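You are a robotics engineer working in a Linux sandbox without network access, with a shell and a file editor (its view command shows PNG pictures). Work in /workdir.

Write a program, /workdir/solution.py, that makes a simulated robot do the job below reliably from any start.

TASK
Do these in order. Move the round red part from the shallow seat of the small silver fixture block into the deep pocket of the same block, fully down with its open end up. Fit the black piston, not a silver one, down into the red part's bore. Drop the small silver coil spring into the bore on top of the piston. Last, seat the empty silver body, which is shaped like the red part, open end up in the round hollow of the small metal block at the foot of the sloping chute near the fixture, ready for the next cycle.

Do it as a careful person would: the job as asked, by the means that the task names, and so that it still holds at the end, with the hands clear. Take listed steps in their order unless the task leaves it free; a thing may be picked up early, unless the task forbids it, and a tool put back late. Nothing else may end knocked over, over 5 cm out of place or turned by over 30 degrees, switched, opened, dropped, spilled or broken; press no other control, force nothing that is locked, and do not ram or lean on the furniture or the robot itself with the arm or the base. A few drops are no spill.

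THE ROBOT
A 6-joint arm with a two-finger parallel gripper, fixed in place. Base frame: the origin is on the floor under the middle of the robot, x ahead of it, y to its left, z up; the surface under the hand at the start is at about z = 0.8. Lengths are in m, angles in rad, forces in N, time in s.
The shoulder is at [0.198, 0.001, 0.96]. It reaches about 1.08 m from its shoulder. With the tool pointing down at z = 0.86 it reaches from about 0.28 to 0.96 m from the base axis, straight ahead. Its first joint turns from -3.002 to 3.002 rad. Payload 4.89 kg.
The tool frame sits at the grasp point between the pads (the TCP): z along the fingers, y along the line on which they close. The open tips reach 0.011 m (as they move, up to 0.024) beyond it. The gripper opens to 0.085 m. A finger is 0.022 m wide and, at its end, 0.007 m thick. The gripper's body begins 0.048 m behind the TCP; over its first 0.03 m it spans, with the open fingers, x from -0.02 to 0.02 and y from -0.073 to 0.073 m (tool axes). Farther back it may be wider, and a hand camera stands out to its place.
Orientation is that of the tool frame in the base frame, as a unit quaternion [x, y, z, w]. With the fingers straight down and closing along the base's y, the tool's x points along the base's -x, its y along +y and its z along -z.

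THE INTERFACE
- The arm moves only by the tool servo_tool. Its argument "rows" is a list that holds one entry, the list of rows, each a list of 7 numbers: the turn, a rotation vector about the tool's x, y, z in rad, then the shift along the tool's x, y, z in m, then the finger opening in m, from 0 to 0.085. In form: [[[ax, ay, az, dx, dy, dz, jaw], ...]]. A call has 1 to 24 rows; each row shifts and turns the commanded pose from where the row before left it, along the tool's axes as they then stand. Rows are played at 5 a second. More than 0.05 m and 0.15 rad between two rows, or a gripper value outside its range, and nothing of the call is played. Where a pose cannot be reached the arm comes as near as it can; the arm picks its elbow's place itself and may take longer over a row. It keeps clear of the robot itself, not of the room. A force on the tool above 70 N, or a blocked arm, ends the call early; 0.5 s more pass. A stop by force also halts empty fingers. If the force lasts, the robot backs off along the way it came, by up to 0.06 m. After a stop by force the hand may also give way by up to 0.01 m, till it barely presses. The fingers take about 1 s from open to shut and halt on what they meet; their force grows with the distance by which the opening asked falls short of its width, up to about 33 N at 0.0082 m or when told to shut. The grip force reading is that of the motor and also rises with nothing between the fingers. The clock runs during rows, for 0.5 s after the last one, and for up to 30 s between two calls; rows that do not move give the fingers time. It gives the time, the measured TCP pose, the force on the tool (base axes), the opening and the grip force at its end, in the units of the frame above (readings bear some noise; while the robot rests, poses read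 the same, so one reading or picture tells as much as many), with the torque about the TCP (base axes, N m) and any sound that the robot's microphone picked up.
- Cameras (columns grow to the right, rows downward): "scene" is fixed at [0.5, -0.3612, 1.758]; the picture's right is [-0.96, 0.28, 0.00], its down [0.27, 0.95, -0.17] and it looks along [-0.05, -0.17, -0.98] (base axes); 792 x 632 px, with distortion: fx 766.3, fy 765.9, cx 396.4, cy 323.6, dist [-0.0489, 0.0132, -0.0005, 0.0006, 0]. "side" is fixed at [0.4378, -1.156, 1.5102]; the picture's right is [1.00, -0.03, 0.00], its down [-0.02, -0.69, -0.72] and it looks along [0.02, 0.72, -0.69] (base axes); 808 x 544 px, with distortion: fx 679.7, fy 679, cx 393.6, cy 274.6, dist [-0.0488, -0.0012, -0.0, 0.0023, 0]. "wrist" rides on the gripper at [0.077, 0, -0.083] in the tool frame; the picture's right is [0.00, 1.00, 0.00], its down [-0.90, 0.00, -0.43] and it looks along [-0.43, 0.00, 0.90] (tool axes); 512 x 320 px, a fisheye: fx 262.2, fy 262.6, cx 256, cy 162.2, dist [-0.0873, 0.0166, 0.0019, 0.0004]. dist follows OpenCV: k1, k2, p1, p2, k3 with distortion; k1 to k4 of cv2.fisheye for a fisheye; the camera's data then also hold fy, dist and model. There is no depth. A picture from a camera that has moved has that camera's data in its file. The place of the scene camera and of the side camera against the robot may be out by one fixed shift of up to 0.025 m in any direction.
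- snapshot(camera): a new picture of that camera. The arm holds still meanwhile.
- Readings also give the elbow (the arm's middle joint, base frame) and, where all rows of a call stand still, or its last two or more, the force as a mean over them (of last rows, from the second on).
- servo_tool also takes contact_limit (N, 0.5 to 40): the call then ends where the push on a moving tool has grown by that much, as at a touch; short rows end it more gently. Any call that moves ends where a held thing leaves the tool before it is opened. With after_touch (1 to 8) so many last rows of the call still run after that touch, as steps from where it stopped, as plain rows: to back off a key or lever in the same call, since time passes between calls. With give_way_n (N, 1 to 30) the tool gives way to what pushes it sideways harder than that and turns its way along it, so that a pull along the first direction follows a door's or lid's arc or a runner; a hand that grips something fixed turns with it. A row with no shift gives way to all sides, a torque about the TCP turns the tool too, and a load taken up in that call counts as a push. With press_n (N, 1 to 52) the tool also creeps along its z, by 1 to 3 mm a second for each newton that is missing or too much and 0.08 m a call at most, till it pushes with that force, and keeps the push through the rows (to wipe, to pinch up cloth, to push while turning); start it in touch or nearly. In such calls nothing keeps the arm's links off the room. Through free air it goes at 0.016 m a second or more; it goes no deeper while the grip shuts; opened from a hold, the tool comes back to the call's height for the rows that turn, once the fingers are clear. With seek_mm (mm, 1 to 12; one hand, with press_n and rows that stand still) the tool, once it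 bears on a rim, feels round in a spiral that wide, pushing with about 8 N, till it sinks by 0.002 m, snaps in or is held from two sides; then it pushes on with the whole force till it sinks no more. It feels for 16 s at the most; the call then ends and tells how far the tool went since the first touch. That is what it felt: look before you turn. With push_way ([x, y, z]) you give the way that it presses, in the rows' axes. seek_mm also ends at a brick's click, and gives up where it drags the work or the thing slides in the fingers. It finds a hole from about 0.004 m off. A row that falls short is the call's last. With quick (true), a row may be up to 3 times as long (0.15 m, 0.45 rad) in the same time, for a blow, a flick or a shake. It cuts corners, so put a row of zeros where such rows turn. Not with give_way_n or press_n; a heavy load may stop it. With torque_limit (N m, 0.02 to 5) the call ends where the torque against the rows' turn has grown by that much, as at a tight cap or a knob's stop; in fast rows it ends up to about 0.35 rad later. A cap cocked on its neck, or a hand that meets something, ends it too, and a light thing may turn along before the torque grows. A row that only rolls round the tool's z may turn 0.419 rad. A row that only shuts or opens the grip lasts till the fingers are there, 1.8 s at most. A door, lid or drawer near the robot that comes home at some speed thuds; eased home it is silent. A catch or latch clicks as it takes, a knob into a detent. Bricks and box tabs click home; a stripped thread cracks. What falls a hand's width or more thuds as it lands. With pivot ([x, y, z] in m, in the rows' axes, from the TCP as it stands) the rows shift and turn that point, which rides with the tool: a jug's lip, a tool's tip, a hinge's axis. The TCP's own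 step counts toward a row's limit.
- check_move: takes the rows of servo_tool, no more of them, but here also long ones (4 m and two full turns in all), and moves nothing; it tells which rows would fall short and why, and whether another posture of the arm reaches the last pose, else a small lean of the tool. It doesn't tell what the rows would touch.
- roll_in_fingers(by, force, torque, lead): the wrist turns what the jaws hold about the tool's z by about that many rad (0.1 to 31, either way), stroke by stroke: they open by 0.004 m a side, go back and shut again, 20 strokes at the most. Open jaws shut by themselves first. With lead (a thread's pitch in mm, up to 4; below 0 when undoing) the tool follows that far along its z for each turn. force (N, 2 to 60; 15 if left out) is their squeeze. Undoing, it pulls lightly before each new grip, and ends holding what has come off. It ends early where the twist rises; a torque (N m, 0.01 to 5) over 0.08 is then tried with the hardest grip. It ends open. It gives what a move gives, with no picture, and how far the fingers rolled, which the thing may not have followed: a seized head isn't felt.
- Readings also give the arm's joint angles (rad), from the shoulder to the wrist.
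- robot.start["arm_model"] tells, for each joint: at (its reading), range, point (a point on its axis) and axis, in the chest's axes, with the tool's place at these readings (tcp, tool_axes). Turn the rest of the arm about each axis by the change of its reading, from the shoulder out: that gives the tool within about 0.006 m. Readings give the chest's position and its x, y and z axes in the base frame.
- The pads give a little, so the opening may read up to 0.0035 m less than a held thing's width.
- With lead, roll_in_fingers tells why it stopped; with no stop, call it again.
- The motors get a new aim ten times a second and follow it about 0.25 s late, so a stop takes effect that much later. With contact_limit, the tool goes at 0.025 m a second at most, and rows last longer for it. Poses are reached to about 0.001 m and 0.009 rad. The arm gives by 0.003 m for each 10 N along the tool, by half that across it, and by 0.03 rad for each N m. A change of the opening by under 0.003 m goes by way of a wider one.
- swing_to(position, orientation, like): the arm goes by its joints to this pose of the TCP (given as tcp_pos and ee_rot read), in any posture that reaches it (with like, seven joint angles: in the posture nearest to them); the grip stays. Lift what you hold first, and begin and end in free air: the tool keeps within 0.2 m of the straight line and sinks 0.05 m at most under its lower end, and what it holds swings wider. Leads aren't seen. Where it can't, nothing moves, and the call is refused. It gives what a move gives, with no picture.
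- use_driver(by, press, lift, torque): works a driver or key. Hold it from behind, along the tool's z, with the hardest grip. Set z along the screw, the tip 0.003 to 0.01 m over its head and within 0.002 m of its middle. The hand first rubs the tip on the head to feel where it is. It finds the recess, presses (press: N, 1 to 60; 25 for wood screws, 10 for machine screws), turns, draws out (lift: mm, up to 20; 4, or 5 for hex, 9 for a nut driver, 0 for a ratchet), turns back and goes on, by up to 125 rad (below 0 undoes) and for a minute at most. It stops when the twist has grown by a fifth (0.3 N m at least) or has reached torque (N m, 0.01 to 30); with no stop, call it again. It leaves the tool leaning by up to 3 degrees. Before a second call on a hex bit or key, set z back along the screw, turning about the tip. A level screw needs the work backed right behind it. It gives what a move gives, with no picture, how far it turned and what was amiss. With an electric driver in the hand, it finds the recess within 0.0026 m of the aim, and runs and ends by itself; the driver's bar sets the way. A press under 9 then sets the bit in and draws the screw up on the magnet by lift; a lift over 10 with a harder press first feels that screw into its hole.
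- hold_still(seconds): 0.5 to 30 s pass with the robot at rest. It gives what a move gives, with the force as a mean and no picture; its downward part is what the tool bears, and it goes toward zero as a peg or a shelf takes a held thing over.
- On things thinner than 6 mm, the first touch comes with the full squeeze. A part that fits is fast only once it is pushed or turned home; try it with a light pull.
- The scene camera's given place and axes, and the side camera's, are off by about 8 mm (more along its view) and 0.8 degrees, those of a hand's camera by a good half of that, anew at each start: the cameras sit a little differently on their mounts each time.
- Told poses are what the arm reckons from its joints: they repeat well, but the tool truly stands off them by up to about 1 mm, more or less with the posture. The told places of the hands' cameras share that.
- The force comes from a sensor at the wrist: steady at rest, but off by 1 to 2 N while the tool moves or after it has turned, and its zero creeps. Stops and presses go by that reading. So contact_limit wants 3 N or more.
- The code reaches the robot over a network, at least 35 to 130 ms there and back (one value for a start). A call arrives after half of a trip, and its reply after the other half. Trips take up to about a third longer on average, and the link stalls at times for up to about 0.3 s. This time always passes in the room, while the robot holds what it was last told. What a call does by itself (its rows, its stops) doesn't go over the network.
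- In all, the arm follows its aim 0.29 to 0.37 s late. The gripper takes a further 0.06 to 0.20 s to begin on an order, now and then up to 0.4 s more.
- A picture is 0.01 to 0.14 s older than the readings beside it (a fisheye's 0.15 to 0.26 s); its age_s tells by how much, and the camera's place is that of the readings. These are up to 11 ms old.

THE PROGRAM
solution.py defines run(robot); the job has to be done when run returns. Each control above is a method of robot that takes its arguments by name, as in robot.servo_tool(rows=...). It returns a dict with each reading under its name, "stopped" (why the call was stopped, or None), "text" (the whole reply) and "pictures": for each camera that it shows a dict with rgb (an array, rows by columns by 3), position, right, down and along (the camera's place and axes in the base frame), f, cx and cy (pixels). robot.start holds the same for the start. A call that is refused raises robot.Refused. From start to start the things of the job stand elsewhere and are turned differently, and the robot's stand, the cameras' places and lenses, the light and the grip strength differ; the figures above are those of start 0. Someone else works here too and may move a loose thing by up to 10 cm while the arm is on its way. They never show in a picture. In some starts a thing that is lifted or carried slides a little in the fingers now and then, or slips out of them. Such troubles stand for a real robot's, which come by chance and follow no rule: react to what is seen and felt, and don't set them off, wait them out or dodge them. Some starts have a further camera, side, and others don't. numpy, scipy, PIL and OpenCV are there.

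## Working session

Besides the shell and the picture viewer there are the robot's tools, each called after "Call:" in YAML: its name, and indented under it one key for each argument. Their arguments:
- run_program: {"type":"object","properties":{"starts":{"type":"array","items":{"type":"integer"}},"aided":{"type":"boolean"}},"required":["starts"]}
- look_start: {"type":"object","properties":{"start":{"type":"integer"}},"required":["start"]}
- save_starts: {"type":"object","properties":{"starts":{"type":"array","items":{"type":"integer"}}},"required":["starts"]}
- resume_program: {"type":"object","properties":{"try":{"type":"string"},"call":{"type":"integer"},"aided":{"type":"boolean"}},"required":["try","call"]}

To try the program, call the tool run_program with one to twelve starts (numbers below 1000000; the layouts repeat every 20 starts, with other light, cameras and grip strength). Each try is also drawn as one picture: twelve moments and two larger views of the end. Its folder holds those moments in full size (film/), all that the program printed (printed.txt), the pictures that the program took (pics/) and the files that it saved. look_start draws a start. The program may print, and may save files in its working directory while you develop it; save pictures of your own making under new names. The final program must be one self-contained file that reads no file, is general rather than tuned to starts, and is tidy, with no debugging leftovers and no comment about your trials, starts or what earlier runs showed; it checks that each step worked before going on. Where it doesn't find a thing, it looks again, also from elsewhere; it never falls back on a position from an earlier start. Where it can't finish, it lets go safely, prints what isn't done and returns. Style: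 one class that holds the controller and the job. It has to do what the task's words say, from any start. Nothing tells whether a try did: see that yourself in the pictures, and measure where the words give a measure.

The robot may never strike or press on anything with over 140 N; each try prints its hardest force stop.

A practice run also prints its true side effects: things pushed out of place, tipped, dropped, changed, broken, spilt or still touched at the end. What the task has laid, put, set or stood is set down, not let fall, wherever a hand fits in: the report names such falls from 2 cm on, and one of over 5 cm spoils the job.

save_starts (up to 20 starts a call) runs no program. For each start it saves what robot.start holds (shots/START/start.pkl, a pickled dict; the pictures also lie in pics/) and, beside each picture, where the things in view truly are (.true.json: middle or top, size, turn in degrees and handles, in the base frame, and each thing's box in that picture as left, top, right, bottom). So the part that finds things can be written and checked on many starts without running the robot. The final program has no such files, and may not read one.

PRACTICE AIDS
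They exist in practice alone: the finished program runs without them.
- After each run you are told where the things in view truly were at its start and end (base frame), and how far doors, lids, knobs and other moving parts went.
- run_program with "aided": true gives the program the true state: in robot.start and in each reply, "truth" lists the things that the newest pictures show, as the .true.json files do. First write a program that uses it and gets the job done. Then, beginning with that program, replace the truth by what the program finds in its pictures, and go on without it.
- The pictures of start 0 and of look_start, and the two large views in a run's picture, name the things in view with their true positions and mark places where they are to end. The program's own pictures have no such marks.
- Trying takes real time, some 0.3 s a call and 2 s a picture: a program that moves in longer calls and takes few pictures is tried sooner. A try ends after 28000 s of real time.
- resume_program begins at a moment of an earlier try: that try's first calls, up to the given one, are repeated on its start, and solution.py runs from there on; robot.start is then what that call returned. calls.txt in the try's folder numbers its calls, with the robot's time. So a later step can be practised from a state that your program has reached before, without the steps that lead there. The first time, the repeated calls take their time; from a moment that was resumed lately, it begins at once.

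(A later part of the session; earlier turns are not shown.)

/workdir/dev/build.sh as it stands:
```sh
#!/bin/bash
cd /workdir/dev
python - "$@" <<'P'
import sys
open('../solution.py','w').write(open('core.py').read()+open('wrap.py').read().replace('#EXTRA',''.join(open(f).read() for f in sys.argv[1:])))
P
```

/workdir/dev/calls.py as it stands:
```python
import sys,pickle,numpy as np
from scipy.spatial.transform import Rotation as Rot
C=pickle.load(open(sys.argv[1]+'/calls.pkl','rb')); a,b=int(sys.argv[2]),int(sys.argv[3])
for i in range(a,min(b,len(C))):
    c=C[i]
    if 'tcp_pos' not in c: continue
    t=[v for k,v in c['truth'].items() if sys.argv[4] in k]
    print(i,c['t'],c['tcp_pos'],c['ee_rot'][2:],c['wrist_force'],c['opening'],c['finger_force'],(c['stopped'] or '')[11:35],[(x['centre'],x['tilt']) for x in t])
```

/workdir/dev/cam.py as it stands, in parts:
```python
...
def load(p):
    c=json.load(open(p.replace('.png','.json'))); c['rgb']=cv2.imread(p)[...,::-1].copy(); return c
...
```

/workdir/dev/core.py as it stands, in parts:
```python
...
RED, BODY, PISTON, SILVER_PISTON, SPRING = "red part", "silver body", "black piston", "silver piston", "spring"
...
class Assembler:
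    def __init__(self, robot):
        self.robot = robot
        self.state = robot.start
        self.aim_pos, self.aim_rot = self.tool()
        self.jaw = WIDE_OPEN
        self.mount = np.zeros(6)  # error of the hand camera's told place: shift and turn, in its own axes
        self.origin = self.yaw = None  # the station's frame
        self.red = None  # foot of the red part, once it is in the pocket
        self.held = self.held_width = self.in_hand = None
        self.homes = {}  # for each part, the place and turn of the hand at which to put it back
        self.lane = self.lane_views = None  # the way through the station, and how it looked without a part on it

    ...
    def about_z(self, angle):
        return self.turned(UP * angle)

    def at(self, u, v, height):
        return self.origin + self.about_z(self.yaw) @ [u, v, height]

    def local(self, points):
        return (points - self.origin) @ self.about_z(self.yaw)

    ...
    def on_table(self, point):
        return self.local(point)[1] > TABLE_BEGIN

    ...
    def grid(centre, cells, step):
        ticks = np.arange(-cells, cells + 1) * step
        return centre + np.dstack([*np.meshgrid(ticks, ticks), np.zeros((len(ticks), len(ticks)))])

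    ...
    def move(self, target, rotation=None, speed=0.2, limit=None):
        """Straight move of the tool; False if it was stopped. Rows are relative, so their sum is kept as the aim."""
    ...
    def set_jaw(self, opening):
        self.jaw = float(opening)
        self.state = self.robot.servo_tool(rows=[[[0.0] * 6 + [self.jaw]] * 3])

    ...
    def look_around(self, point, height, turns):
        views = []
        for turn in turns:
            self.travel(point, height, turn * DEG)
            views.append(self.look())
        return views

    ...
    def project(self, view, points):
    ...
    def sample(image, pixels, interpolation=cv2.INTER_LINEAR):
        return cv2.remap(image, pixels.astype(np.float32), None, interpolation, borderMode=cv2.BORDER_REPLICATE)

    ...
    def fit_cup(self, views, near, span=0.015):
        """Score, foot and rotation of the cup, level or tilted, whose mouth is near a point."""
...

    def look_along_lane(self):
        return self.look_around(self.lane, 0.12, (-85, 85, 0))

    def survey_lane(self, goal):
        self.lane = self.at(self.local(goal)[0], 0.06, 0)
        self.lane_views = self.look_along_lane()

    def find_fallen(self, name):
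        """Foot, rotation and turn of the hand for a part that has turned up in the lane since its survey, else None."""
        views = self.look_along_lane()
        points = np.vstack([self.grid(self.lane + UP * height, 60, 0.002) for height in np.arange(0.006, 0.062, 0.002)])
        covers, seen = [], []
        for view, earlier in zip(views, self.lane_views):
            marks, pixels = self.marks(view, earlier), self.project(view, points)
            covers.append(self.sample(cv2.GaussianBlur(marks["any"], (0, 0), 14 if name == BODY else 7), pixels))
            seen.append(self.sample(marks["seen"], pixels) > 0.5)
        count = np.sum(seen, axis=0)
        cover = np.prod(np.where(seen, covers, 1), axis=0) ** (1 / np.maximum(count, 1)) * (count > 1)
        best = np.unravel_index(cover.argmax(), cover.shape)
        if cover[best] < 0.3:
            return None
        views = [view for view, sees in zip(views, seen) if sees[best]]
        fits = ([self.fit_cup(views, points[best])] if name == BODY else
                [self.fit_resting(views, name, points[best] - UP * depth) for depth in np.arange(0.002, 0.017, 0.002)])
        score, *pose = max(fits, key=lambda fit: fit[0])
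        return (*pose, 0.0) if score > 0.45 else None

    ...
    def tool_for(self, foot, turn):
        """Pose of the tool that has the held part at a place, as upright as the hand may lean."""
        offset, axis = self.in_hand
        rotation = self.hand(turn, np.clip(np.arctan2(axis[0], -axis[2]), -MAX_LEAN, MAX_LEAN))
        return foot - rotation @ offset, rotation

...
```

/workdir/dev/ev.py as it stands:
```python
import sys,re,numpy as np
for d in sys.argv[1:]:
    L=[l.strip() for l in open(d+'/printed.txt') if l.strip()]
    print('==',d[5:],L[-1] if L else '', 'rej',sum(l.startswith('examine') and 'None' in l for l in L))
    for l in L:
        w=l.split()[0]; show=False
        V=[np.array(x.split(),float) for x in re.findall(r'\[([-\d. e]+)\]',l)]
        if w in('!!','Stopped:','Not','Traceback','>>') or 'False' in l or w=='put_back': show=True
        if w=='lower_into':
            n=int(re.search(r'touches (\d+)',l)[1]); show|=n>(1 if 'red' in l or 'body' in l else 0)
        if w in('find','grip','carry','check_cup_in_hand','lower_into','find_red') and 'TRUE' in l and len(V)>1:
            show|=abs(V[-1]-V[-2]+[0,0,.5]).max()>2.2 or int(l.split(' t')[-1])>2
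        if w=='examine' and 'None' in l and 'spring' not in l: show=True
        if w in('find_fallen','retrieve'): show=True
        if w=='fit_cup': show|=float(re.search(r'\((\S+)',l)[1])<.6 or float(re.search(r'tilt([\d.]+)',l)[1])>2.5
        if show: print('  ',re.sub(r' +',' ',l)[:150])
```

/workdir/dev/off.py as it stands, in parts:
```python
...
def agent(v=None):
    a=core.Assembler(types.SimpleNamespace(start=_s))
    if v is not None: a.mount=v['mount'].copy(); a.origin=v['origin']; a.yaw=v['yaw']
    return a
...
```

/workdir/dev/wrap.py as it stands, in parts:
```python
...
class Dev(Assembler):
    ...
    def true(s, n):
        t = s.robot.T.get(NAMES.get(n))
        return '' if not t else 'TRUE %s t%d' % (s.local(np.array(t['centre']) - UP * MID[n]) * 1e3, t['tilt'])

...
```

```bash
cd /workdir && grep -v '^$' runs/020_start208/printed.txt | cut -c1-190
```

```text
 calibrate  #23 v7 -> True [ 498.7 -718.6  799.7] 44.86 [-4.5  0.7 -1.9 -2.9 13.  -0.4] 
 grip red part #27 v7 -> True foot [ 0.  0. 27.] open 0.0400 TRUE [ 0.6  0.2 27.8] t0
 carry red part #29 v7 -> True foot [47.4 -0.2 38.1] open 0.0400 TRUE [47.3  0.4 38.8] t0
  fit_cup red part #30 v8 -> (0.781 [46.8 -1.4 37. ] tilt1.7)  TRUE [47.3  0.4 38.8] t0
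 check_cup_in_hand red part #30 v8 -> None foot [47.4 -0.2 38.1] open 0.0400 TRUE [47.3  0.4 38.8] t0
 lower_into red part #35 v8 -> True touches 1 foot [47.8 -0.2 14.1] TRUE [48.7  0.4 14.8] t0
  fit_cup  #47 v12 -> (0.904 [47.8  0.6 13.7] tilt0.6)  
 find_red  #47 v12 -> ([47.8  0.6 13.7] tilt0.6)  TRUE [48.7  0.4 13.8] t0
move_red  #47 v12 -> True  TRUE [48.7  0.4 13.8] t0
  examine black piston #65 v19 -> ([-153.6  266.4    0. ] tilt0.0 0.000)  TRUE [-153.4  266.4   -0.2] t0
 find black piston #65 v19 -> ([-153.6  266.4    0. ] tilt0.0 0.000)  TRUE [-153.4  266.4   -0.2] t0
 grip black piston #72 v19 -> True foot [-153.8  266.4   -0. ] open 0.0081 TRUE [-153.4  266.4    0.8] t0
 carry black piston #76 v19 -> True foot [46.7  0.1 57.2] open 0.0075 TRUE [47.3  0.4 57.8] t0
 lower_into black piston #81 v19 -> True touches 0 foot [47.7  0.3 28.4] TRUE [48.  -0.4 28.8] t0
  fit_cup  #93 v23 -> (0.917 [47.8  0.8 13.9] tilt0.8)  
 find_red  #93 v23 -> ([47.8  0.8 13.9] tilt0.8)  TRUE [48.7  0.4 13.8] t0
 in_bore black piston #97 v25 -> True  TRUE [48.  -0.4 15.8] t0
fill_bore black piston #97 v25 -> True  TRUE [48.  -0.4 15.8] t0
  examine spring #115 v32 -> None  TRUE [-227.3  407.7    0.3] t0
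  examine spring #125 v36 -> None  TRUE [-227.3  407.7    0.3] t0
  examine spring #135 v40 -> ([-228.2  407.4    0. ] tilt0.0 0.000)  TRUE [-227.3  407.7    0.3] t0
 find spring #135 v40 -> ([-228.2  407.4    0. ] tilt0.0 0.000)  TRUE [-227.3  407.7    0.3] t0
 grip spring #142 v40 -> True foot [-228.   407.4    0. ] open 0.0159 TRUE [-228.   407.     0.3] t0
 carry spring #146 v40 -> True foot [47.4  0.6 57.4] open 0.0159 TRUE [47.3  0.4 57.3] t0
 lower_into spring #148 v40 -> True touches 0 foot [47.5  0.4 28.8] TRUE [47.3  0.4 29.3] t0
  fit_cup  #163 v44 -> (0.882 [47.8  0.8 13.9] tilt1.1)  
 find_red  #163 v44 -> ([47.8  0.8 13.9] tilt1.1)  TRUE [48.7  0.4 13.8] t0
 in_bore spring #167 v46 -> True  TRUE [48.7  0.4 19.3] t0
fill_bore spring #167 v46 -> True  TRUE [48.7  0.4 19.3] t0
 find_nest  #171 v48 -> ([171.3 -16.5  30. ] [1.  0.2 0. ])  
   fit_cup  #194 v58 -> (0.772 [-203.8  198.6    0.7] tilt2.1)  
  examine silver body #194 v58 -> ([-203.8  198.6    0.7] tilt2.1 0.000)  TRUE [-202.8  198.4   -0.2] t0
 find silver body #194 v58 -> ([-203.8  198.6    0.7] tilt2.1 0.000)  TRUE [-202.8  198.4   -0.2] t0
 grip silver body #200 v58 -> True foot [-204.1  198.6    0.7] open 0.0397 TRUE [-203.5  197.7   -0.2] t0
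!! call 202 stopped in row 17: the held thing left the tool; the commanded pose is now the measured on [169.  228.3  70.3]
 carry silver body #203 v58 -> False foot [168.4 228.5  34.7] open 0.0287 TRUE [ 73.7 218.2  -0.2] t0
   fit_cup  #213 v62 -> (0.801 [ 73.7 219.1   0.1] tilt2.9)  
  examine silver body #213 v62 -> ([ 73.7 219.1   0.1] tilt2.9 0.000)  TRUE [ 73.7 218.2  -0.2] t0
 find silver body #213 v62 -> ([ 73.7 219.1   0.1] tilt2.9 0.000)  TRUE [ 73.7 218.2  -0.2] t0
 grip silver body #217 v62 -> True foot [ 73.5 219.1   0.1] open 0.0397 TRUE [ 73.7 218.2   0.8] t0
 carry silver body #221 v62 -> True foot [172.1 -16.2  58.7] open 0.0397 TRUE [172.5 -15.6  58.8] t2
  fit_cup silver body #222 v63 -> (0.706 [173.3 -17.7  57.6] tilt3.7)  TRUE [172.5 -15.6  58.8] t2
 check_cup_in_hand silver body #222 v63 -> None foot [172.1 -16.2  58.7] open 0.0397 TRUE [172.5 -15.6  58.8] t2
 lower_into silver body #226 v63 -> True touches 1 foot [172.8 -18.1  30. ] TRUE [173.9 -18.4  30.8] t2
 fit_cup  #238 v66 -> (0.757 [172.  -17.   29.5] tilt0.9)  
ready_body  #238 v66 -> True  TRUE [172.5 -17.   29.8] t0
END t 393.4 cpu 27 calls 242 views 66
```

```bash
cd /workdir && cat runs/019_start208/pics/116_wrist.json; python - <<'P'
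import json,glob,numpy as np
o=np.array([.499,-.718,.8]);c=np.cos(np.pi/4);R=np.array([[c,-c,0],[c,c,0],[0,0,1]])
out=[]
for f in sorted(glob.glob('runs/019_start208/pics/*_wrist.json')):
    j=json.load(open(f));p=np.array(j['position']);r=np.array(j['right']);a=np.array(j['along']);d=np.array(j['down'])
    x=-0.9*d-0.43*a; z=-0.43*d+0.9*a
    t=(p-0.077*x+0.083*z-o)@R*1e3; xl=x@R
    out.append('%s(%d,%d,%d|%d)'%(f.split('/')[-1][:3],*t,np.degrees(np.arctan2(xl[1],xl[0]))-90))
print(' '.join(out))
P
```

```text
000(-128,499,314|44) 003(31,243,370|-11) 009(27,24,170|0) 013(31,1,99|-125) 015(31,1,100|-70) 018(80,-13,100|0) 020(31,11,99|49) 022(1,2,100|0) 039(47,0,77|0) 046(23,0,119|0) 050(45,2,100|-60) 053(44,3,100|59) 055(44,3,100|0) 068(47,0,81|0) 082(22,0,119|0) 085(44,4,99|-59) 088(44,4,99|59) 090(45,3,99|0) 094(46,60,120|-84) 096(46,60,120|84) 099(46,60,120|0) 103(0,209,149|0) 107(-153,266,60|-45) 109(-153,266,60|44) 112(-153,266,60|0) 115(-280,210,149|0) 119(-111,221,60|-45) 121(-111,221,60|44) 123(-111,221,60|0) 141(23,0,119|0) 144(45,4,100|-60) 147(45,4,99|59) 149(45,3,100|0) 151(111,0,99|89) 154(46,0,99|0) 158(0,210,150|0) 161(-215,193,60|-45) 164(-215,194,60|44) 166(-215,194,60|0) 169(-280,210,149|0) 171(-279,360,150|0) 174(0,359,149|0) 176(0,209,149|0) 179(-44,179,59|-45) 181(-44,179,59|44) 184(-44,180,59|0) 187(0,209,149|0) 189(279,210,149|0) 191(280,359,150|0) 196(46,59,120|-85) 198(46,59,120|84) 200(47,59,120|0) 205(0,329,199|0) 221(24,0,119|0) 225(45,3,99|-60) 227(44,3,99|59) 229(45,3,100|0) 231(111,0,99|89) 234(46,0,100|0) 238(0,210,149|0) 241(-215,193,60|-45) 243(-215,193,60|44) 245(-216,193,59|0) 249(-280,210,149|0) 252(-194,191,59|-45) 254(-194,191,59|44) 256(-193,191,59|0) 259(-279,211,149|0) 262(-279,360,150|0) 264(0,359,150|0) 266(0,209,149|0) 269(-44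,180,59|-45) 271(-44,180,60|44) 273(-44,180,60|0) 277(0,209,150|0) 279(279,208,150|0) 281(280,359,150|0) 285(46,60,120|-85) 288(46,59,120|84) 290(47,59,119|0) 294(0,330,199|0) 310(22,0,120|0) 313(45,3,100|-60) 316(45,3,99|59) 318(45,3,99|0) 320(111,0,99|89) 322(46,0,100|0) 326(0,210,149|0) 329(-214,193,59|-45) 332(-215,193,60|44) 334(-214,193,59|0) 337(-279,210,149|0) 339(-279,361,150|0) 341(0,360,149|0) 343(0,209,149|0) 346(-43,180,59|-45) 348(-43,180,60|44) 351(-43,180,60|0) 354(0,209,149|0) 356(279,209,149|0) 358(279,358,149|0) 362(47,60,120|-84) 364(46,59,120|84) 367(46,59,120|0) 371(0,330,199|0) 384(24,0,119|0) 387(44,4,100|-60) 389(44,3,99|59) 391(44,4,99|0) 393(111,0,99|-269) 395(46,0,99|0) 399(0,210,149|0) 403(-215,193,60|-45) 405(-215,193,59|44) 407(-214,193,60|0) 410(-280,211,150|0) 412(-279,360,149|0) 414(0,359,149|0) 416(0,209,149|0) 418(279,208,149|0) 420(279,359,150|0) 425(46,59,119|-85) 427(46,59,120|84) 429(47,59,120|0) 433(0,329,199|0) 449(23,0,119|0) 452(45,3,99|-60) 454(45,3,100|59) 456(45,4,100|0) 458(111,0,99|89) 460(47,0,99|0) 464(0,209,149|0) 468(-205,195,59|-45) 470(-205,195,59|44) 472(-206,195,59|0) 475(-280,211,149|0) 477(-280,360,150|0) 479(0,360,150|0) 481(0,209,150|0) 483(280,209,150|0) 485(280,359,150|0) 489(46,59,119|-85) 492(46,59,119|84) 494(47,59,119|0) 498(0,329,199|0) 513(23,0,119|0) 517(45,4,99|-59) 519(45,4,99|59) 521(45,4,99|0) 523(111,0,99|89) 525(46,0,100|0) 529(0,210,150|0) 532(-216,190,60|-44) 534(-215,190,60|44) 536(-215,191,60|0) 539(-280,210,149|0) 543(-196,188,60|-44) 545(-196,189,60|44) 547(-195,188,60|0) 550(-280,210,149|0) 552(-279,360,150|0) 554(0,360,149|0) 556(0,209,149|0) 558(280,209,149|0) 560(279,359,150|0) 564(46,59,120|-84) 566(46,59,120|84) 569(46,59,120|0) 573(0,329,199|0) 588(24,0,119|0) 591(44,4,99|-60) 593(44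,3,99|60) 595(45,4,99|0) 598(111,0,99|-269) 600(46,0,99|0)cat: runs/019_start208/pics/116_wrist.json: No such file or directory
```

```bash
cd /workdir && python - <<'P'
import cv2,numpy as np
ims=[]
for n in (39,46,55,68,115,123,158,196,198,200,285,290):
    im=cv2.imread('runs/019_start208/pics/%03d_wrist.png'%n); cv2.putText(im,str(n),(5,20),0,.7,(0,255,255),2); ims.append(im)
cv2.imwrite('dev/a.png',np.vstack([np.hstack(ims[i:i+3]) for i in range(0,12,3)]))
P
```

```text
(no output)
```

View /workdir/dev/a.png

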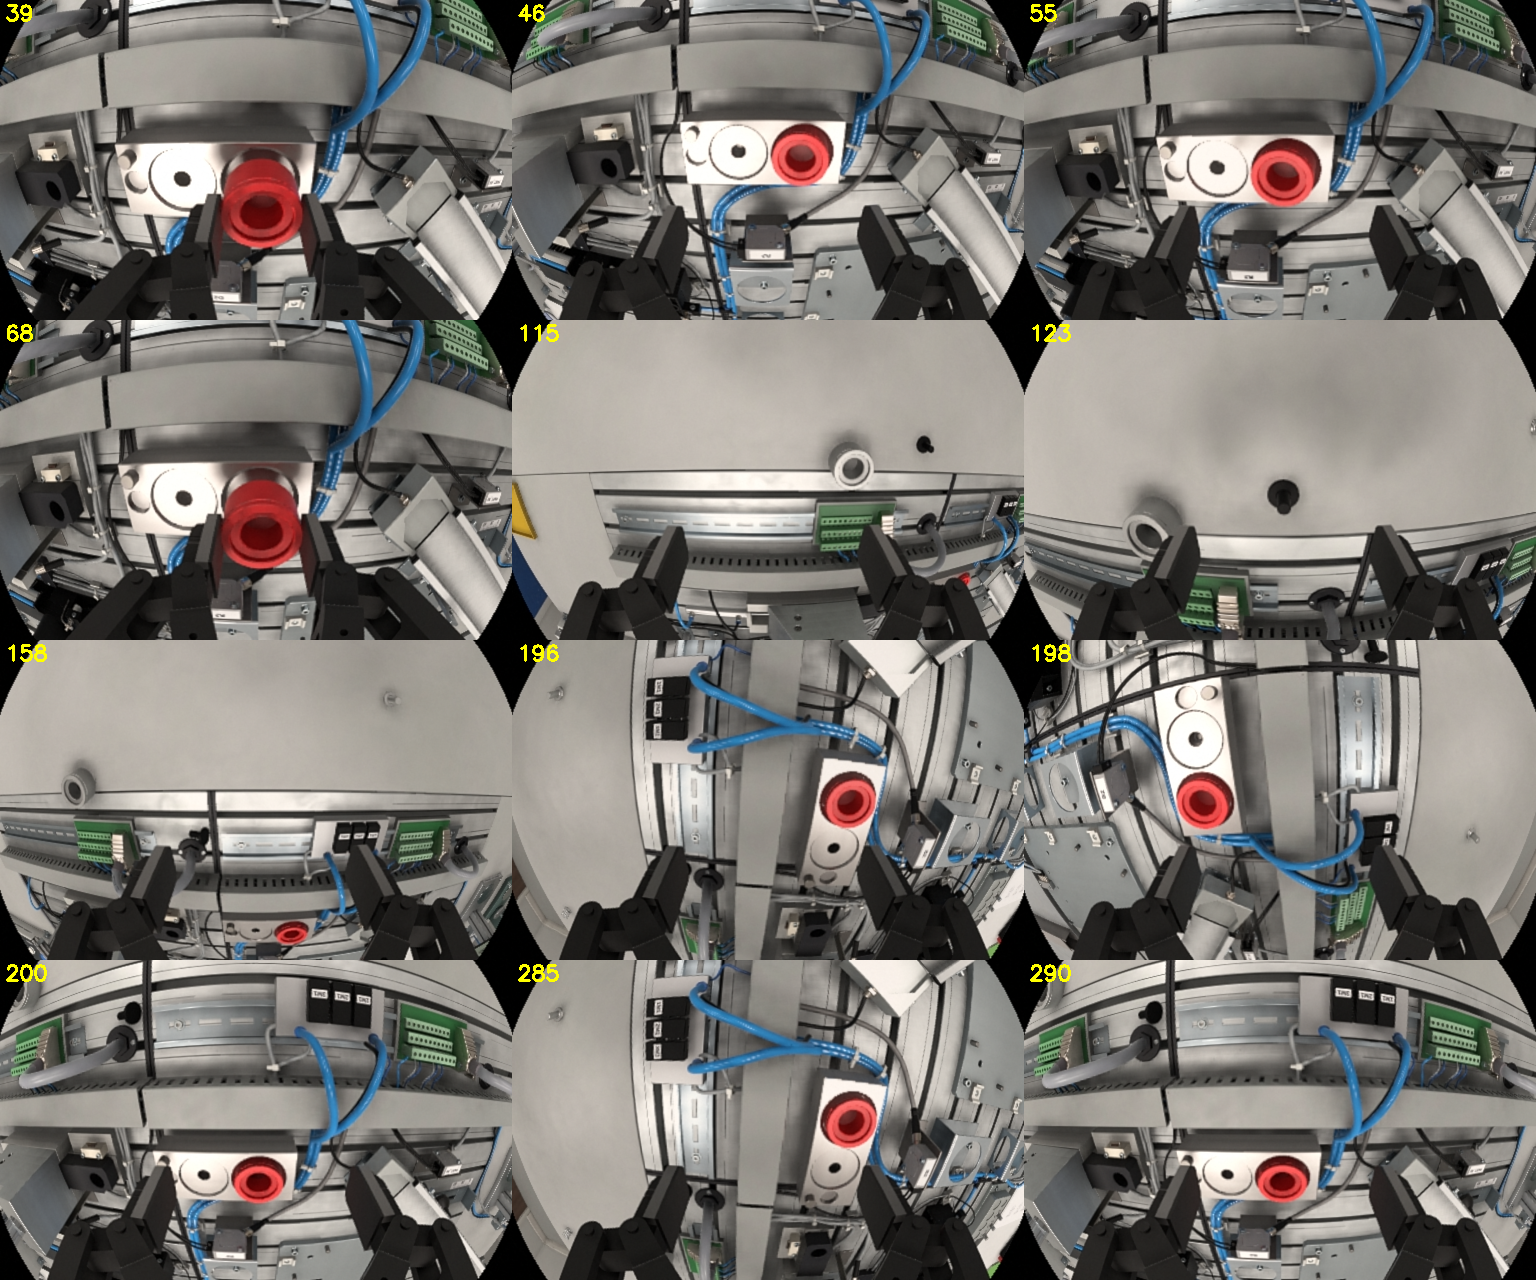

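```bash
cd /workdir/dev && cat > r208.py <<'P'
import json,cv2,numpy as np,core,off
from scipy.spatial.transform import Rotation
np.set_printoptions(precision=1,suppress=True)
a=off.agent(); a.mount=np.array([-4.5,0.7,-1.9,-2.9,13,-.4])/1e3; a.origin=np.array([498.7,-718.6,799.7])/1e3; a.yaw=np.radians(44.86)
def V(n):
    f='/workdir/runs/019_start208/pics/%03d_wrist'%n
    j=json.load(open(f+'.json')); j['rgb']=cv2.imread(f+'.png')[...,::-1].copy()
    axes=Rotation.from_matrix(np.array([j[k] for k in('right','down','along')]).T).as_matrix()
    T=Rotation.from_matrix(np.array([[0,1,0],[-.9,0,-.43],[-.43,0,.9]]).T).as_matrix()
    R=axes@T.T; p=np.array(j['position'])-R@[.077,0,-.083]
    return dict(j,axes=axes,on_hand=True,tool=(p,R))
if __name__=='__main__':
    print(json.load(open('/workdir/runs/019_start208/pics/200_wrist.json')))
    for ns in((50,53,55),(85,88,90)):
        s,f,r=a.fit_cup([V(n) for n in ns],a.at(.045,.003,.047)); print('red',s,a.local(f)*1e3,np.degrees(np.arccos(r[2,2])))
    for n in (39,68):
        v=V(n); print(a.local(v['tool'][0])*1e3); s,f,r=a.fit_cup([v],a.at(.0475,0,.063),.008); print('inhand',s,a.local(f)*1e3,np.degrees(np.arccos(r[2,2])))
    a.lane=a.at(.0478,.06,0); a.lane_views=[V(n) for n in(94,96,99)]
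    for ns in((196,198,200),(285,288,290),(362,364,367),(425,427,429),(489,492,494),(564,566,569)):
        a.look_along_lane=lambda:[V(n) for n in ns]
        f,r,_=a.find_fallen(core.PISTON); ax=r[:,2]@a.about_z(a.yaw)
        print(ns,a.local(f)*1e3,'axis',ax*100,'mid',a.local(f+r[:,2]*.0095)*1e3)
    print('true end',a.local(np.array([.352,-.666,.807]))*1e3)
P
python r208.py; sed -n 175,215p ../runs/019_start208/calls.txt | tr '\n' ';'
```

```text
{'position': [0.4362, -0.588, 1.0032], 'right': [0.7092, 0.705, -0.0022], 'down': [0.637, -0.6393, 0.4306], 'along': [0.3021, -0.3068, -0.9026], 'f': 262.2, 'cx': 256.0, 'cy': 162.2, 'fy': 262.6, 'dist': [-0.0873, 0.0166, 0.0019, 0.0004], 'model': 'fisheye', 'age_s': 0.201}
red 0.902970025902027 [49.1 -0.4 17.6] 11.470713439488424
red 0.9118782403139065 [47.4 -0.1 13.8] 0.5963638635473937
[47.7  0.7 78. ]
inhand 0.7870153529842653 [47.4 -0.3 38.3] 1.1855923312354093
[47.8  1.  81.6]
inhand 0.7844263983050981 [47.4 -0.4 41.5] 0.5043251391704793
(196, 198, 200) [-56.2 139.5   8. ] axis [  0.   0. 100.] mid [-56.2 139.5  17.5]
(285, 288, 290) [-57.2 139.4  10. ] axis [  0.   0. 100.] mid [-57.2 139.4  19.5]
(362, 364, 367) [-58.  138.5  14. ] axis [  0.   0. 100.] mid [-58.  138.5  23.5]
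(425, 427, 429) [-57.5 138.2  16. ] axis [  0.   0. 100.] mid [-57.5 138.2  25.5]
(489, 492, 494) [-57.5 138.1  16. ] axis [  0.   0. 100.] mid [-57.5 138.1  25.5]
(564, 566, 569) [-57.8 138.4  16. ] axis [  0.   0. 100.] mid [-57.8 138.4  25.5]
true end [-66.9 140.8   7.3]
175 276.5 s servo_tool;176 278.1 s servo_tool;177 279.8 s servo_tool;178 281.1 s servo_tool;179 282.3 s servo_tool;180 283.4 s servo_tool;181 284.5 s servo_tool;182 288.8 s servo_tool;183 290.8 s servo_tool;184 292.3 s servo_tool;185 293.8 s servo_tool;186 295.1 s servo_tool;187 297.0 s servo_tool;188 297.1 s snapshot;189 299.8 s servo_tool;190 300.9 s servo_tool;191 301.0 s snapshot;192 305.3 s servo_tool;193 305.4 s snapshot;194 308.1 s servo_tool;195 308.1 s snapshot;196 313.5 s servo_tool;197 313.5 s snapshot;198 317.0 s servo_tool;199 317.1 s snapshot;200 318.4 s servo_tool;201 320.5 s servo_tool;202 321.8 s servo_tool;203 321.9 s snapshot;204 325.1 s servo_tool;205 326.6 s servo_tool;206 326.6 s snapshot;207 330.1 s servo_tool;208 330.2 s snapshot;209 332.5 s servo_tool;210 332.5 s snapshot;211 335.1 s servo_tool;212 336.4 s servo_tool;213 336.5 s snapshot;214 339.9 s servo_tool;215 341.4 s servo_tool;
```

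```bash
cd /workdir && cat dev/x5.py; for d in runs/019*; do echo $d $(grep -c hold_still $d/calls.txt); done; grep -h "left the tool" runs/01[23]*/printed.txt runs/020*/printed.txt runs/00[5-9]*/printed.txt runs/01[01]*/printed.txt | sed 's/the commanded.*on //' | cut -c1-120
```

```text
once = set()
def carry(self, goal, turn):
    name = self.held
    if name in (RED, BODY) or name in once or self.on_table(goal): return Assembler.carry(self, goal, turn)
    rng = np.random.default_rng(int(abs(self.mount[0]) * 1e7) + len(name))
    u = self.local(goal)[0]
    if not Assembler.carry(self, self.at(u, .159, 0), turn): return False
    once.add(name)
    k = 2 if name == PISTON else rng.integers(0, 2); v0 = rng.uniform(.155, .170)
    self.move(*self.tool_for(self.at(u, v0 + .024, CARRY_OVER_STATION), turn))
    step = (self.about_z(self.yaw) @ [0, -.024, 0]) @ self.aim_rot
    w = self.held_width
    self.set_jaw(w - .002)
    self.state = self.robot.servo_tool(rows=[[[0, 0, 0, *step, w - .002 if i <= k else w + .004] for i in range(8)]])
    self.aim_pos, self.aim_rot = self.tool(); self.held = None; self.set_jaw(w + .02)
    print('>> drop', name, k, round(v0, 3), self.true(name))
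    return False
Dev.carry = carry
runs/019_start200 0
runs/019_start201 0
runs/019_start202 2
runs/019_start203 0
runs/019_start204 0
runs/019_start205 0
runs/019_start206 0
runs/019_start207 0
runs/019_start208 1
runs/019_start209 1
!! call 171 stopped in row 9: the held thing left the tool; the commanded pose is now the measured one [-175.3  263.4   
!! call 113 stopped in row 9: the held thing left the tool; the commanded pose is now the measured one [48.1 78.9 92.8]
!! call 209 stopped in row 11: the held thing left the tool; [  5.8 287.9  70.2]
!! call 68 stopped in row 2: the held thing left the tool; the commanded pose is now the measured one [ 47.8 229.6  85.9
!! call 173 stopped in row 1: the held thing left the tool; the commanded pose is now the measured one [-216.8  277.3   
!! call 138 stopped in row 15: the held thing left the tool; [ 47.9 230.3  69.8]
!! call 111 stopped in row 1: the held thing left the tool; the commanded pose is now the measured one [ 47.3 230.2  70.
!! call 181 stopped in row 9: the held thing left the tool; the commanded pose is now the measured one [ 29.2 321.3  70.
!! call 184 stopped in row 15: the held thing left the tool; [ 31.3 267.5  70.5]
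!! call 175 stopped in row 22: the held thing left the tool; [171.1 230.1  70.6]
!! call 180 stopped in row 19: the held thing left the tool; [167.8 230.5  71.4]
!! call 202 stopped in row 17: the held thing left the tool; [169.  228.3  70.3]
  !! call 73 stopped in row 4: the held thing left the tool; the commanded pose is now the measured one [0.2424, -0.5725
  !! call 79 stopped in row 7: the held thing left the tool; the commanded pose is now the measured one [0.3984, -0.4794
  !! call 57 stopped in row 10: the held thing left the tool; the commanded pose is now the measured one [0.3416, -0.589
!! call 138 stopped in row 14: the held thing left the tool; [168.1 397.3  81. ]
!! call 194 stopped in row 1: the held thing left the tool; the commanded pose is now the measured one [172.7 228.7  72.
```

```bash
cd /workdir && cp dev/core.py dev/core_v5.py && python - <<'P'
s=open('dev/core.py').read()
a=s.index("    def look_along_lane(self):"); b=s.index("        fits = ([self.fit_cup(views, points[best])]")
new='''    def look_along_lane(self):
        return [self.look_around(self.at(self.lane_u + aside, 0.06, 0), 0.12, [turn])[0]
                for aside, turn in ((0, -85), (0.1, 0), (0, 85), (-0.1, 0), (0, 0))]

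    def survey_lane(self, goal):
        self.lane_u = self.local(goal)[0]
        self.lane_views = self.look_along_lane()

    def find_fallen(self, name):
        """Foot, rotation and turn of the hand for a part that has turned up by the lane since its survey, else None."""
        views = self.look_along_lane()
        points = np.vstack([self.grid(self.at(self.lane_u, 0.02, height), 80, 0.002)
                            for height in np.arange(0.006, 0.062, 0.002)])
        votes = np.zeros((len(views), *points.shape[:2]))
        for vote, view, earlier in zip(votes, views, self.lane_views):
            marks, pixels = self.marks(view, earlier), self.project(view, points)
            cover = self.sample(cv2.GaussianBlur(marks["any"], (0, 0), 14 if name == BODY else 7), pixels)
            vote += np.log((cover + 0.05) / 0.35) * self.sample(marks["seen"], pixels)
        support = votes.sum(axis=0) * ((votes > 0).sum(axis=0) > 1)
        best = np.unravel_index(support.argmax(), support.shape)
        if support[best] <= 0:
            return None
        views = [view for view, vote in zip(views, votes) if vote[best] > 0]
'''
s=s[:a]+new+s[b:]
s=s.replace("self.lane = self.lane_views = None  # the way through the station, and how it looked without a part on it","self.lane_u = self.lane_views = None  # the way through the station, and how it looked without a part on it")
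open('dev/core.py','w').write(s)
open('dev/x6.py','w').write('''once = set()
def carry(self, goal, turn):
    name = self.held
    if name in (RED, BODY) or name in once or self.on_table(goal): return Assembler.carry(self, goal, turn)
    rng = np.random.default_rng(int(abs(self.mount[0]) * 1e7) + len(name))
    once.add(name)
    u, v = rng.uniform(-.085, -.02), rng.uniform(.135, .155)
    if not Assembler.carry(self, self.at(u, .159, 0), rng.uniform(-1, 1)): return False
    self.move(self.tool_for(self.at(u, v, .045), 0)[0])
    self.set_jaw(self.held_width + .02); self.held = None
    self.state = self.robot.hold_still(seconds=1)
    print('>> drop', name, round(u, 3), round(v, 3), self.true(name))
    return False
Dev.carry = carry
Dev.ready_body = lambda self: True
''')
P
awk 'length>120' dev/core.py; grep -n "self.lane\b" dev/core.py; dev/build.sh x6.py
```

```text
(no output)
```

Call:
run_program:
  starts: [4,5,7,8]
  aided: true

```text
start 4: the program ran to its end; ended at 699 s after 448 calls; force stops 0; side effects: none; picture: runs/021_start4/film.png
truly, at the start (base frame, m): red disc part middle [0.534, -0.753, 0.839], turned -135.0 degrees; deep fixture pocket top [0.568, -0.72, 0.814], turned -135.0 degrees; wide plastic piston middle [0.081, -0.665, 0.809], turned 58.0 degrees; bore of the red disc part top [0.534, -0.753, 0.829], turned -135.0 degrees; coil spring middle [0.241, -0.543, 0.806], turned 48.0 degrees; wide-bore cylinder body middle [0.165, -0.735, 0.812], turned -21.0 degrees; pick-up nest top [0.667, -0.644, 0.83], turned 9.0 degrees
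truly, at the end (base frame, m): red disc part middle [0.568, -0.721, 0.826], turned -135.0 degrees; deep fixture pocket top [0.568, -0.72, 0.814], turned -135.0 degrees; wide plastic piston middle [0.569, -0.72, 0.825], turned 128.0 degrees; bore of the red disc part top [0.568, -0.721, 0.816], turned -135.0 degrees; wide-bore cylinder body middle [0.165, -0.735, 0.812], turned -21.0 degrees; pick-up nest top [0.667, -0.644, 0.83], turned 9.0 degrees; narrow aluminium piston middle [0.34, -0.54, 0.809], turned -135.0 degrees; upper coils middle [0.568, -0.721, 0.833], slid to 0.0 (shut 0.0, open 0.008); spring feeder slide middle [0.421, -0.88, 0.826], slid to 0.0 (shut 0.0, open 0.066)
truly, parts that move: upper coils slides from 0 (shut) to 8 (open) mm: 0 at the start, 0 to 0 on the way, 0 at the end; spring feeder slide slides from 0 (shut) to 66 (open) mm: 0 at the start, 0 to 0 on the way, 0 at the end; clamp knob turns from 0 (shut) to 180 (open) degrees: 0 at the start, 0 to 0 on the way, 0 at the end; slotted stop bar slides from 0 (shut) to 40 (open) mm: 0 at the start, 0 to 0 on the way, 0 at the end; height probe slides from 0 (shut) to 64 (open) mm: 0 at the start, 0 to 0 on the way, 0 at the end; cap pusher slides from 0 (shut) to 83 (open) mm: 0 at the start, 0 to 0 on the way, 0 at the end

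start 5: the program ran to its end; ended at 319 s after 217 calls; force stops 0; side effects: none; picture: runs/021_start5/film.png
truly, at the start (base frame, m): red disc part middle [0.499, -0.718, 0.839], turned -135.0 degrees; deep fixture pocket top [0.533, -0.685, 0.814], turned -135.0 degrees; wide plastic piston middle [0.411, -0.33, 0.809], turned 32.0 degrees; bore of the red disc part top [0.499, -0.718, 0.829], turned -135.0 degrees; coil spring middle [0.463, -0.46, 0.806], turned -74.0 degrees; wide-bore cylinder body middle [0.255, -0.63, 0.812], turned 108.0 degrees; pick-up nest top [0.632, -0.609, 0.83], turned 9.0 degrees; narrow aluminium piston middle [0.492, -0.317, 0.809], turned -135.0 degrees; upper coils middle [0.463, -0.46, 0.814], slid to 0.0 (shut 0.0, open 0.008)
truly, at the end (base frame, m): red disc part middle [0.533, -0.684, 0.826], turned -135.0 degrees; deep fixture pocket top [0.533, -0.685, 0.814], turned -135.0 degrees; wide plastic piston middle [0.335, -0.664, 0.809], turned 65.0 degrees; bore of the red disc part top [0.533, -0.684, 0.816], turned -135.0 degrees; coil spring middle [0.463, -0.46, 0.806], turned -74.0 degrees; wide-bore cylinder body middle [0.255, -0.63, 0.812], turned 108.0 degrees; pick-up nest top [0.632, -0.609, 0.83], turned 9.0 degrees; narrow aluminium piston middle [0.492, -0.317, 0.809], turned -135.0 degrees; upper coils middle [0.463, -0.46, 0.814], slid to 0.0 (shut 0.0, open 0.008); height probe middle [0.905, -0.382, 0.897], slid to 0.0 (shut 0.0, open 0.064); slotted stop bar middle [0.802, -0.535, 0.806], slid to 0.0 (shut 0.0, open 0.04); clamp knob middle [0.771, -0.566, 0.818], turned to 0.0 degrees (shut 0.0, open 180.0)
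truly, parts that move: upper coils slides from 0 (shut) to 8 (open) mm: 0 at the start, 0 to 0 on the way, 0 at the end; spring feeder slide slides from 0 (shut) to 66 (open) mm: 0 at the start, 0 to 0 on the way, 0 at the end; clamp knob turns from 0 (shut) to 180 (open) degrees: 0 at the start, 0 to 0 on the way, 0 at the end; slotted stop bar slides from 0 (shut) to 40 (open) mm: 0 at the start, 0 to 0 on the way, 0 at the end; cap pusher slides from 0 (shut) to 83 (open) mm: 0 at the start, 0 to 0 on the way, 0 at the end; height probe slides from 0 (shut) to 64 (open) mm: 0 at the start, 0 to 0 on the way, 0 at the end

start 7: the program ran to its end; ended at 481 s after 316 calls; force stops 0; side effects: none; picture: runs/021_start7/film.png
truly, at the start (base frame, m): red disc part middle [0.534, -0.683, 0.839], turned -135.0 degrees; deep fixture pocket top [0.568, -0.649, 0.814], turned -135.0 degrees; wide plastic piston middle [0.455, -0.204, 0.809], turned 150.0 degrees; bore of the red disc part top [0.534, -0.683, 0.829], turned -135.0 degrees; coil spring middle [0.278, -0.575, 0.806], turned 101.0 degrees; wide-bore cylinder body middle [0.11, -0.687, 0.812], turned 120.0 degrees; pick-up nest top [0.667, -0.574, 0.83], turned 9.0 degrees; upper coils middle [0.278, -0.575, 0.814], slid to 0.0 (shut 0.0, open 0.008); narrow aluminium piston middle [0.442, -0.3, 0.809], turned -135.0 degrees
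truly, at the end (base frame, m): red disc part middle [0.568, -0.649, 0.826], turned -126.0 degrees; deep fixture pocket top [0.568, -0.649, 0.814], turned -135.0 degrees; wide plastic piston middle [0.567, -0.649, 0.825], turned 96.0 degrees; bore of the red disc part top [0.568, -0.649, 0.816], turned -126.0 degrees; wide-bore cylinder body middle [0.11, -0.687, 0.812], turned 120.0 degrees; pick-up nest top [0.667, -0.574, 0.83], turned 9.0 degrees; narrow aluminium piston middle [0.442, -0.3, 0.809], turned -135.0 degrees; upper coils middle [0.565, -0.65, 0.833], slid to 0.0 (shut 0.0, open 0.008); spring feeder slide middle [0.421, -0.809, 0.826], slid to 0.0 (shut 0.0, open 0.066)
truly, parts that move: upper coils slides from 0 (shut) to 8 (open) mm: 0 at the start, 0 to 0.1 on the way, 0 at the end; spring feeder slide slides from 0 (shut) to 66 (open) mm: 0 at the start, 0 to 0 on the way, 0 at the end; clamp knob turns from 0 (shut) to 180 (open) degrees: 0 at the start, 0 to 0 on the way, 0 at the end; slotted stop bar slides from 0 (shut) to 40 (open) mm: 0 at the start, 0 to 0 on the way, 0 at the end; height probe slides from 0 (shut) to 64 (open) mm: 0 at the start, 0 to 0 on the way, 0 at the end; cap pusher slides from 0 (shut) to 83 (open) mm: 0 at the start, 0 to 0 on the way, 0 at the end

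start 8: the program ran to its end; ended at 364 s after 245 calls; force stops 0; side effects: none; picture: runs/021_start8/film.png
truly, at the start (base frame, m): red disc part middle [0.499, -0.718, 0.839], turned -135.0 degrees; deep fixture pocket top [0.533, -0.685, 0.814], turned -135.0 degrees; wide plastic piston middle [0.202, -0.638, 0.809], turned -145.0 degrees; bore of the red disc part top [0.499, -0.718, 0.829], turned -135.0 degrees; coil spring middle [0.05, -0.59, 0.806], turned 178.0 degrees; wide-bore cylinder body middle [0.215, -0.721, 0.812], turned -76.0 degrees; pick-up nest top [0.632, -0.609, 0.83], turned 9.0 degrees; upper coils middle [0.05, -0.59, 0.814], slid to 0.0 (shut 0.0, open 0.008)
truly, at the end (base frame, m): red disc part middle [0.533, -0.684, 0.826], turned -135.0 degrees; deep fixture pocket top [0.533, -0.685, 0.814], turned -135.0 degrees; wide plastic piston middle [0.331, -0.671, 0.809], turned -112.0 degrees; bore of the red disc part top [0.533, -0.684, 0.816], turned -135.0 degrees; coil spring middle [0.05, -0.59, 0.806], turned 178.0 degrees; wide-bore cylinder body middle [0.215, -0.721, 0.812], turned -76.0 degrees; pick-up nest top [0.632, -0.609, 0.83], turned 9.0 degrees; upper coils middle [0.05, -0.59, 0.814], slid to 0.0 (shut 0.0, open 0.008); spring feeder slide middle [0.386, -0.844, 0.826], slid to 0.0 (shut 0.0, open 0.066)
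truly, parts that move: upper coils slides from 0 (shut) to 8 (open) mm: 0 at the start, 0 to 0 on the way, 0 at the end; spring feeder slide slides from 0 (shut) to 66 (open) mm: 0 at the start, 0 to 0 on the way, 0 at the end; clamp knob turns from 0 (shut) to 180 (open) degrees: 0 at the start, 0 to 0 on the way, 0 at the end; slotted stop bar slides from 0 (shut) to 40 (open) mm: 0 at the start, 0 to 0 on the way, 0 at the end; height probe slides from 0 (shut) to 64 (open) mm: 0 at the start, 0 to 0 on the way, 0 at the end; cap pusher slides from 0 (shut) to 83 (open) mm: 0 at the start, 0 to 0 on the way, 0 at the end
```

```bash
cd /workdir && python dev/ev.py runs/021* | grep -v "examine\|in_bore\| find "
```

```text
== 021_start4 END t 699.0 cpu 45 calls 449 views 113 rej 6
   lower_into red part #68 v8 -> False touches 7 foot [47.9 -4.5 37. ] TRUE [47.4 -3.9 36.4] t0
   put_back red part #73 v8 -> None TRUE [-0.7 0.3 25.4] t0
   >> drop black piston -0.024 0.153 TRUE [-23.6 202.5 -3.6] t110
   carry black piston #146 v27 -> False foot [-23.5 152.8 45.2] open 0.0284 TRUE [-23.6 202.5 -3.6] t110
   retrieve black piston #180 v38 -> True TRUE [-24.3 203.2 -3.6] t110
   carry black piston #182 v38 -> True foot [ 14.4 372.2 35.3] open 0.0195 TRUE [ 13.7 371.6 32.4] t110
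   put_back black piston #185 v38 -> None TRUE [ 13.7 371.6 -3.6] t110
   grip black piston #200 v42 -> True foot [ 13.8 380.8 10.4] open 0.0195 TRUE [ 13.7 371.6 -3.6] t111
   carry black piston #202 v42 -> True foot [ 14.2 381.3 45.4] open 0.0195 TRUE [ 13.7 374.4 43.4] t40
   put_back black piston #205 v42 -> None TRUE [ 13. 383.6 -1.6] t0
   >> drop spring -0.026 0.153 TRUE [-27. 153.7 -1.1] t0
   carry spring #292 v65 -> False foot [-26.5 153. 44.8] open 0.0360 TRUE [-27. 153.7 -1.1] t0
   find_fallen spring #382 v102 -> ([-27.3 153.2 -4. ] tilt0.0 0.000) TRUE [-27. 153.7 -1.1] t0
   retrieve spring #393 v103 -> True TRUE [-27.7 153. -1.1] t0
   put_back spring #400 v103 -> None TRUE [ 0.2 372.3 -1.1] t0
== 021_start5 END t 319.0 cpu 34 calls 218 views 79 rej 4
   >> drop black piston -0.08 0.154 TRUE [-77.2 154.1 -1.4] t0
   carry black piston #86 v22 -> False foot [-79.6 154.1 44.8] open 0.0276 TRUE [-77.2 154.1 -1.4] t0
   find_fallen black piston #136 v43 -> None TRUE [-77.2 154.1 -1.4] t0
   Stopped: the black piston was not found
   Not done: black piston into the bore; spring onto the piston; silver body into the block at the chute
== 021_start7 END t 480.7 cpu 28 calls 317 views 84 rej 2
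   >> drop black piston -0.037 0.147 TRUE [-35.5 185.2 -2.4] t110
   carry black piston #105 v29 -> False foot [-36.9 146.6 45.6] open 0.0276 TRUE [-35.5 185.2 -2.4] t110
   retrieve black piston #142 v40 -> True TRUE [-36.2 185.9 -2.4] t110
   carry black piston #144 v40 -> True foot [ -0.2 344.4 35.1] open 0.0196 TRUE [ 0.2 344.4 32.6] t111
   put_back black piston #147 v40 -> None TRUE [ 0.2 344.4 -2.4] t110
   grip black piston #164 v44 -> True foot [ -0.4 353.7 10.4] open 0.0196 TRUE [ 0.2 344.4 -2.4] t110
   carry black piston #166 v44 -> True foot [ -0.3 353.3 45.2] open 0.0196 TRUE [ 0.2 347.2 42.6] t40
   put_back black piston #169 v44 -> None TRUE [ -0.6 355. -0.4] t0
   >> drop spring -0.022 0.146 TRUE [-27.5 373.3 0.1] t0
   carry spring #244 v63 -> False foot [-22.9 146.1 45.1] open 0.0359 TRUE [-27.5 373.3 0.1] t0
== 021_start8 END t 364.3 cpu 40 calls 246 views 90 rej 7
   >> drop black piston -0.085 0.154 TRUE [-84.7 153.4 -0.8] t0
   carry black piston #94 v25 -> False foot [-84.6 153.4 45.1] open 0.0277 TRUE [-84.7 153.4 -0.8] t0
   find_fallen black piston #154 v50 -> None TRUE [-84.7 153.4 -0.8] t0
   Stopped: the black piston was not found
   Not done: black piston into the bore; spring onto the piston; silver body into the block at the chute
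```

```bash
cd /workdir && python dev/calls.py runs/021_start4 28 92 "red disc part" | sed 's/, (\[[^)]*)//' | awk 'NR<=16 || NR>=52' | cut -c1-170; grep -v '^$' runs/021_start4/printed.txt | head -16 | cut -c1-150
```

```text
28 40.4 [0.5349, -0.7541, 0.8883] [0.0, -0.001] [0.1, 0.1, 0.0] 0.0531 0.0  [([0.534, -0.753, 0.839], 0)]
29 42.7 [0.5348, -0.7541, 0.8679] [0.0, -0.001] [0.0, -0.1, 0.3] 0.0531 0.0  [([0.534, -0.753, 0.839], 0)]
30 44.4 [0.5348, -0.7541, 0.868] [0.0, -0.001] [0.0, 0.3, 0.7] 0.0399 33.5  [([0.534, -0.754, 0.839], 0)]
31 45.5 [0.5347, -0.7542, 0.8787] [0.0, -0.001] [0.1, -0.3, -0.6] 0.0399 33.6  [([0.534, -0.754, 0.85], 0)]
32 46.8 [0.5689, -0.72, 0.8793] [-0.001, 0.0] [0.1, 0.0, 0.1] 0.0399 33.9  [([0.568, -0.72, 0.851], 0)]
34 48.5 [0.5688, -0.7201, 0.8793] [0.0, -0.001] [0.1, -0.3, -0.3] 0.0399 33.3  [([0.568, -0.72, 0.851], 0)]
35 49.6 [0.5688, -0.7201, 0.8782] [0.0, -0.001] [-0.1, -0.5, -0.3] 0.0399 33.7  [([0.568, -0.72, 0.85], 0)]
36 50.7 [0.5682, -0.721, 0.8781] [0.0, -0.001] [0.2, -0.1, -0.3] 0.0399 33.9  [([0.567, -0.72, 0.85], 0)]
37 51.8 [0.5682, -0.721, 0.8782] [0.0, -0.001] [0.1, -0.2, -0.5] 0.0399 34.1  [([0.567, -0.72, 0.85], 0)]
38 55.2 [0.5682, -0.7204, 0.8675] [-0.001, 0.0] [0.0, 0.2, -0.5] 0.0399 33.9 row 14: the force on the [([0.567, -0.72, 0.839], 0)]
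39 56.5 [0.5682, -0.7206, 0.8782] [0.0, -0.001] [-0.1, 0.1, -0.6] 0.0399 33.5  [([0.567, -0.72, 0.85], 0)]
40 57.6 [0.5667, -0.7189, 0.8787] [0.0, -0.001] [-0.2, 0.1, -0.3] 0.0399 34.0  [([0.566, -0.718, 0.85], 0)]
41 58.7 [0.5668, -0.7189, 0.8785] [0.0, -0.001] [-0.1, 0.4, -0.2] 0.0399 33.9  [([0.566, -0.718, 0.85], 0)]
42 59.8 [0.5675, -0.7188, 0.8784] [0.0, -0.001] [-0.3, -0.1, -0.1] 0.0399 33.3  [([0.567, -0.719, 0.85], 0)]
43 60.9 [0.5674, -0.7188, 0.8785] [0.0, -0.001] [-0.2, 0.0, -0.1] 0.0399 33.6  [([0.567, -0.719, 0.85], 0)]
44 64.1 [0.5679, -0.7196, 0.8688] [-0.001, 0.0] [0.8, -0.4, 1.1] 0.0399 33.6 row 14: the force on the [([0.567, -0.719, 0.84], 0)]
84 125.8 [0.534, -0.7538, 0.9008] [0.0, 0.001] [-0.3, 0.0, -0.1] 0.0528 0.0  [([0.534, -0.754, 0.839], 0)]
85 127.1 [0.5338, -0.7539, 0.8874] [0.0, 0.001] [-0.2, 0.0, 0.1] 0.0528 0.0  [([0.534, -0.754, 0.839], 0)]
86 129.4 [0.5342, -0.7538, 0.8673] [0.0, 0.001] [0.2, -0.2, 0.1] 0.0528 0.2  [([0.534, -0.754, 0.839], 0)]
87 131.1 [0.5342, -0.7538, 0.8675] [0.0, 0.001] [0.3, -0.1, 0.8] 0.0399 34.7  [([0.534, -0.754, 0.84], 0)]
88 132.2 [0.5341, -0.7539, 0.8787] [0.0, 0.001] [0.4, 0.4, -0.8] 0.0399 34.6  [([0.534, -0.754, 0.851], 0)]
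89 133.7 [0.5681, -0.7204, 0.8787] [0.0, 0.001] [-0.3, -0.5, -0.6] 0.0399 34.4  [([0.568, -0.72, 0.851], 0)]
91 135.4 [0.5679, -0.7205, 0.8775] [0.0, 0.001] [-0.5, 0.0, -0.5] 0.0399 34.5  [([0.567, -0.72, 0.849], 0)]
 calibrate  #23 v7 -> True [ 534.7 -753.8  801.1] 44.92 [-7.1  1.1  5.7 -2.4  8.9 -6.7] 
 grip red part #30 v7 -> True foot [-0.2 -0.  27. ] open 0.0399 TRUE [-0.7  0.3 25.4] t0
 carry red part #32 v7 -> True foot [48.  -0.  38.3] open 0.0399 TRUE [47.4  0.4 37.4] t0
  fit_cup red part #33 v8 -> (0.812 [47.6  0.8 38.8] tilt0.5)  TRUE [47.4  0.4 37.4] t0
 check_cup_in_hand red part #33 v8 -> None foot [48.  -0.  38.3] open 0.0399 TRUE [47.4  0.4 37.4] t0
 lower_into red part #68 v8 -> False touches 7 foot [47.9 -4.5 37. ] TRUE [47.4 -3.9 36.4] t0
  carry red part #70 v8 -> True foot [ 0.2 -0.1 37.7] open 0.0399 TRUE [ 0.   1.  36.4] t0
 put_back red part #73 v8 -> None  TRUE [-0.7  0.3 25.4] t0
  fit_cup  #83 v12 -> (0.894 [-0.7  0.4 27. ] tilt0.5)  
 find_red  #83 v12 -> ([-0.7  0.4 27. ] tilt0.5)  TRUE [-0.7  0.3 25.4] t0
 grip red part #87 v12 -> True foot [-0.4  0.4 27. ] open 0.0399 TRUE [-0.7  0.3 26.4] t0
 carry red part #89 v12 -> True foot [47.2  0.1 38.2] open 0.0399 TRUE [47.4  0.4 37.4] t0
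  fit_cup red part #90 v13 -> (0.778 [46.8  0.4 38.1] tilt0.5)  TRUE [47.4  0.4 37.4] t0
 check_cup_in_hand red part #90 v13 -> None foot [47.2  0.1 38.2] open 0.0399 TRUE [47.4  0.4 37.4] t0
 lower_into red part #96 v13 -> True touches 1 foot [47.6 -0.3 14.2] TRUE [47.4  0.4 13.4] t0
  fit_cup  #108 v17 -> (0.921 [47.   0.3 14.1] tilt0.8)  
```

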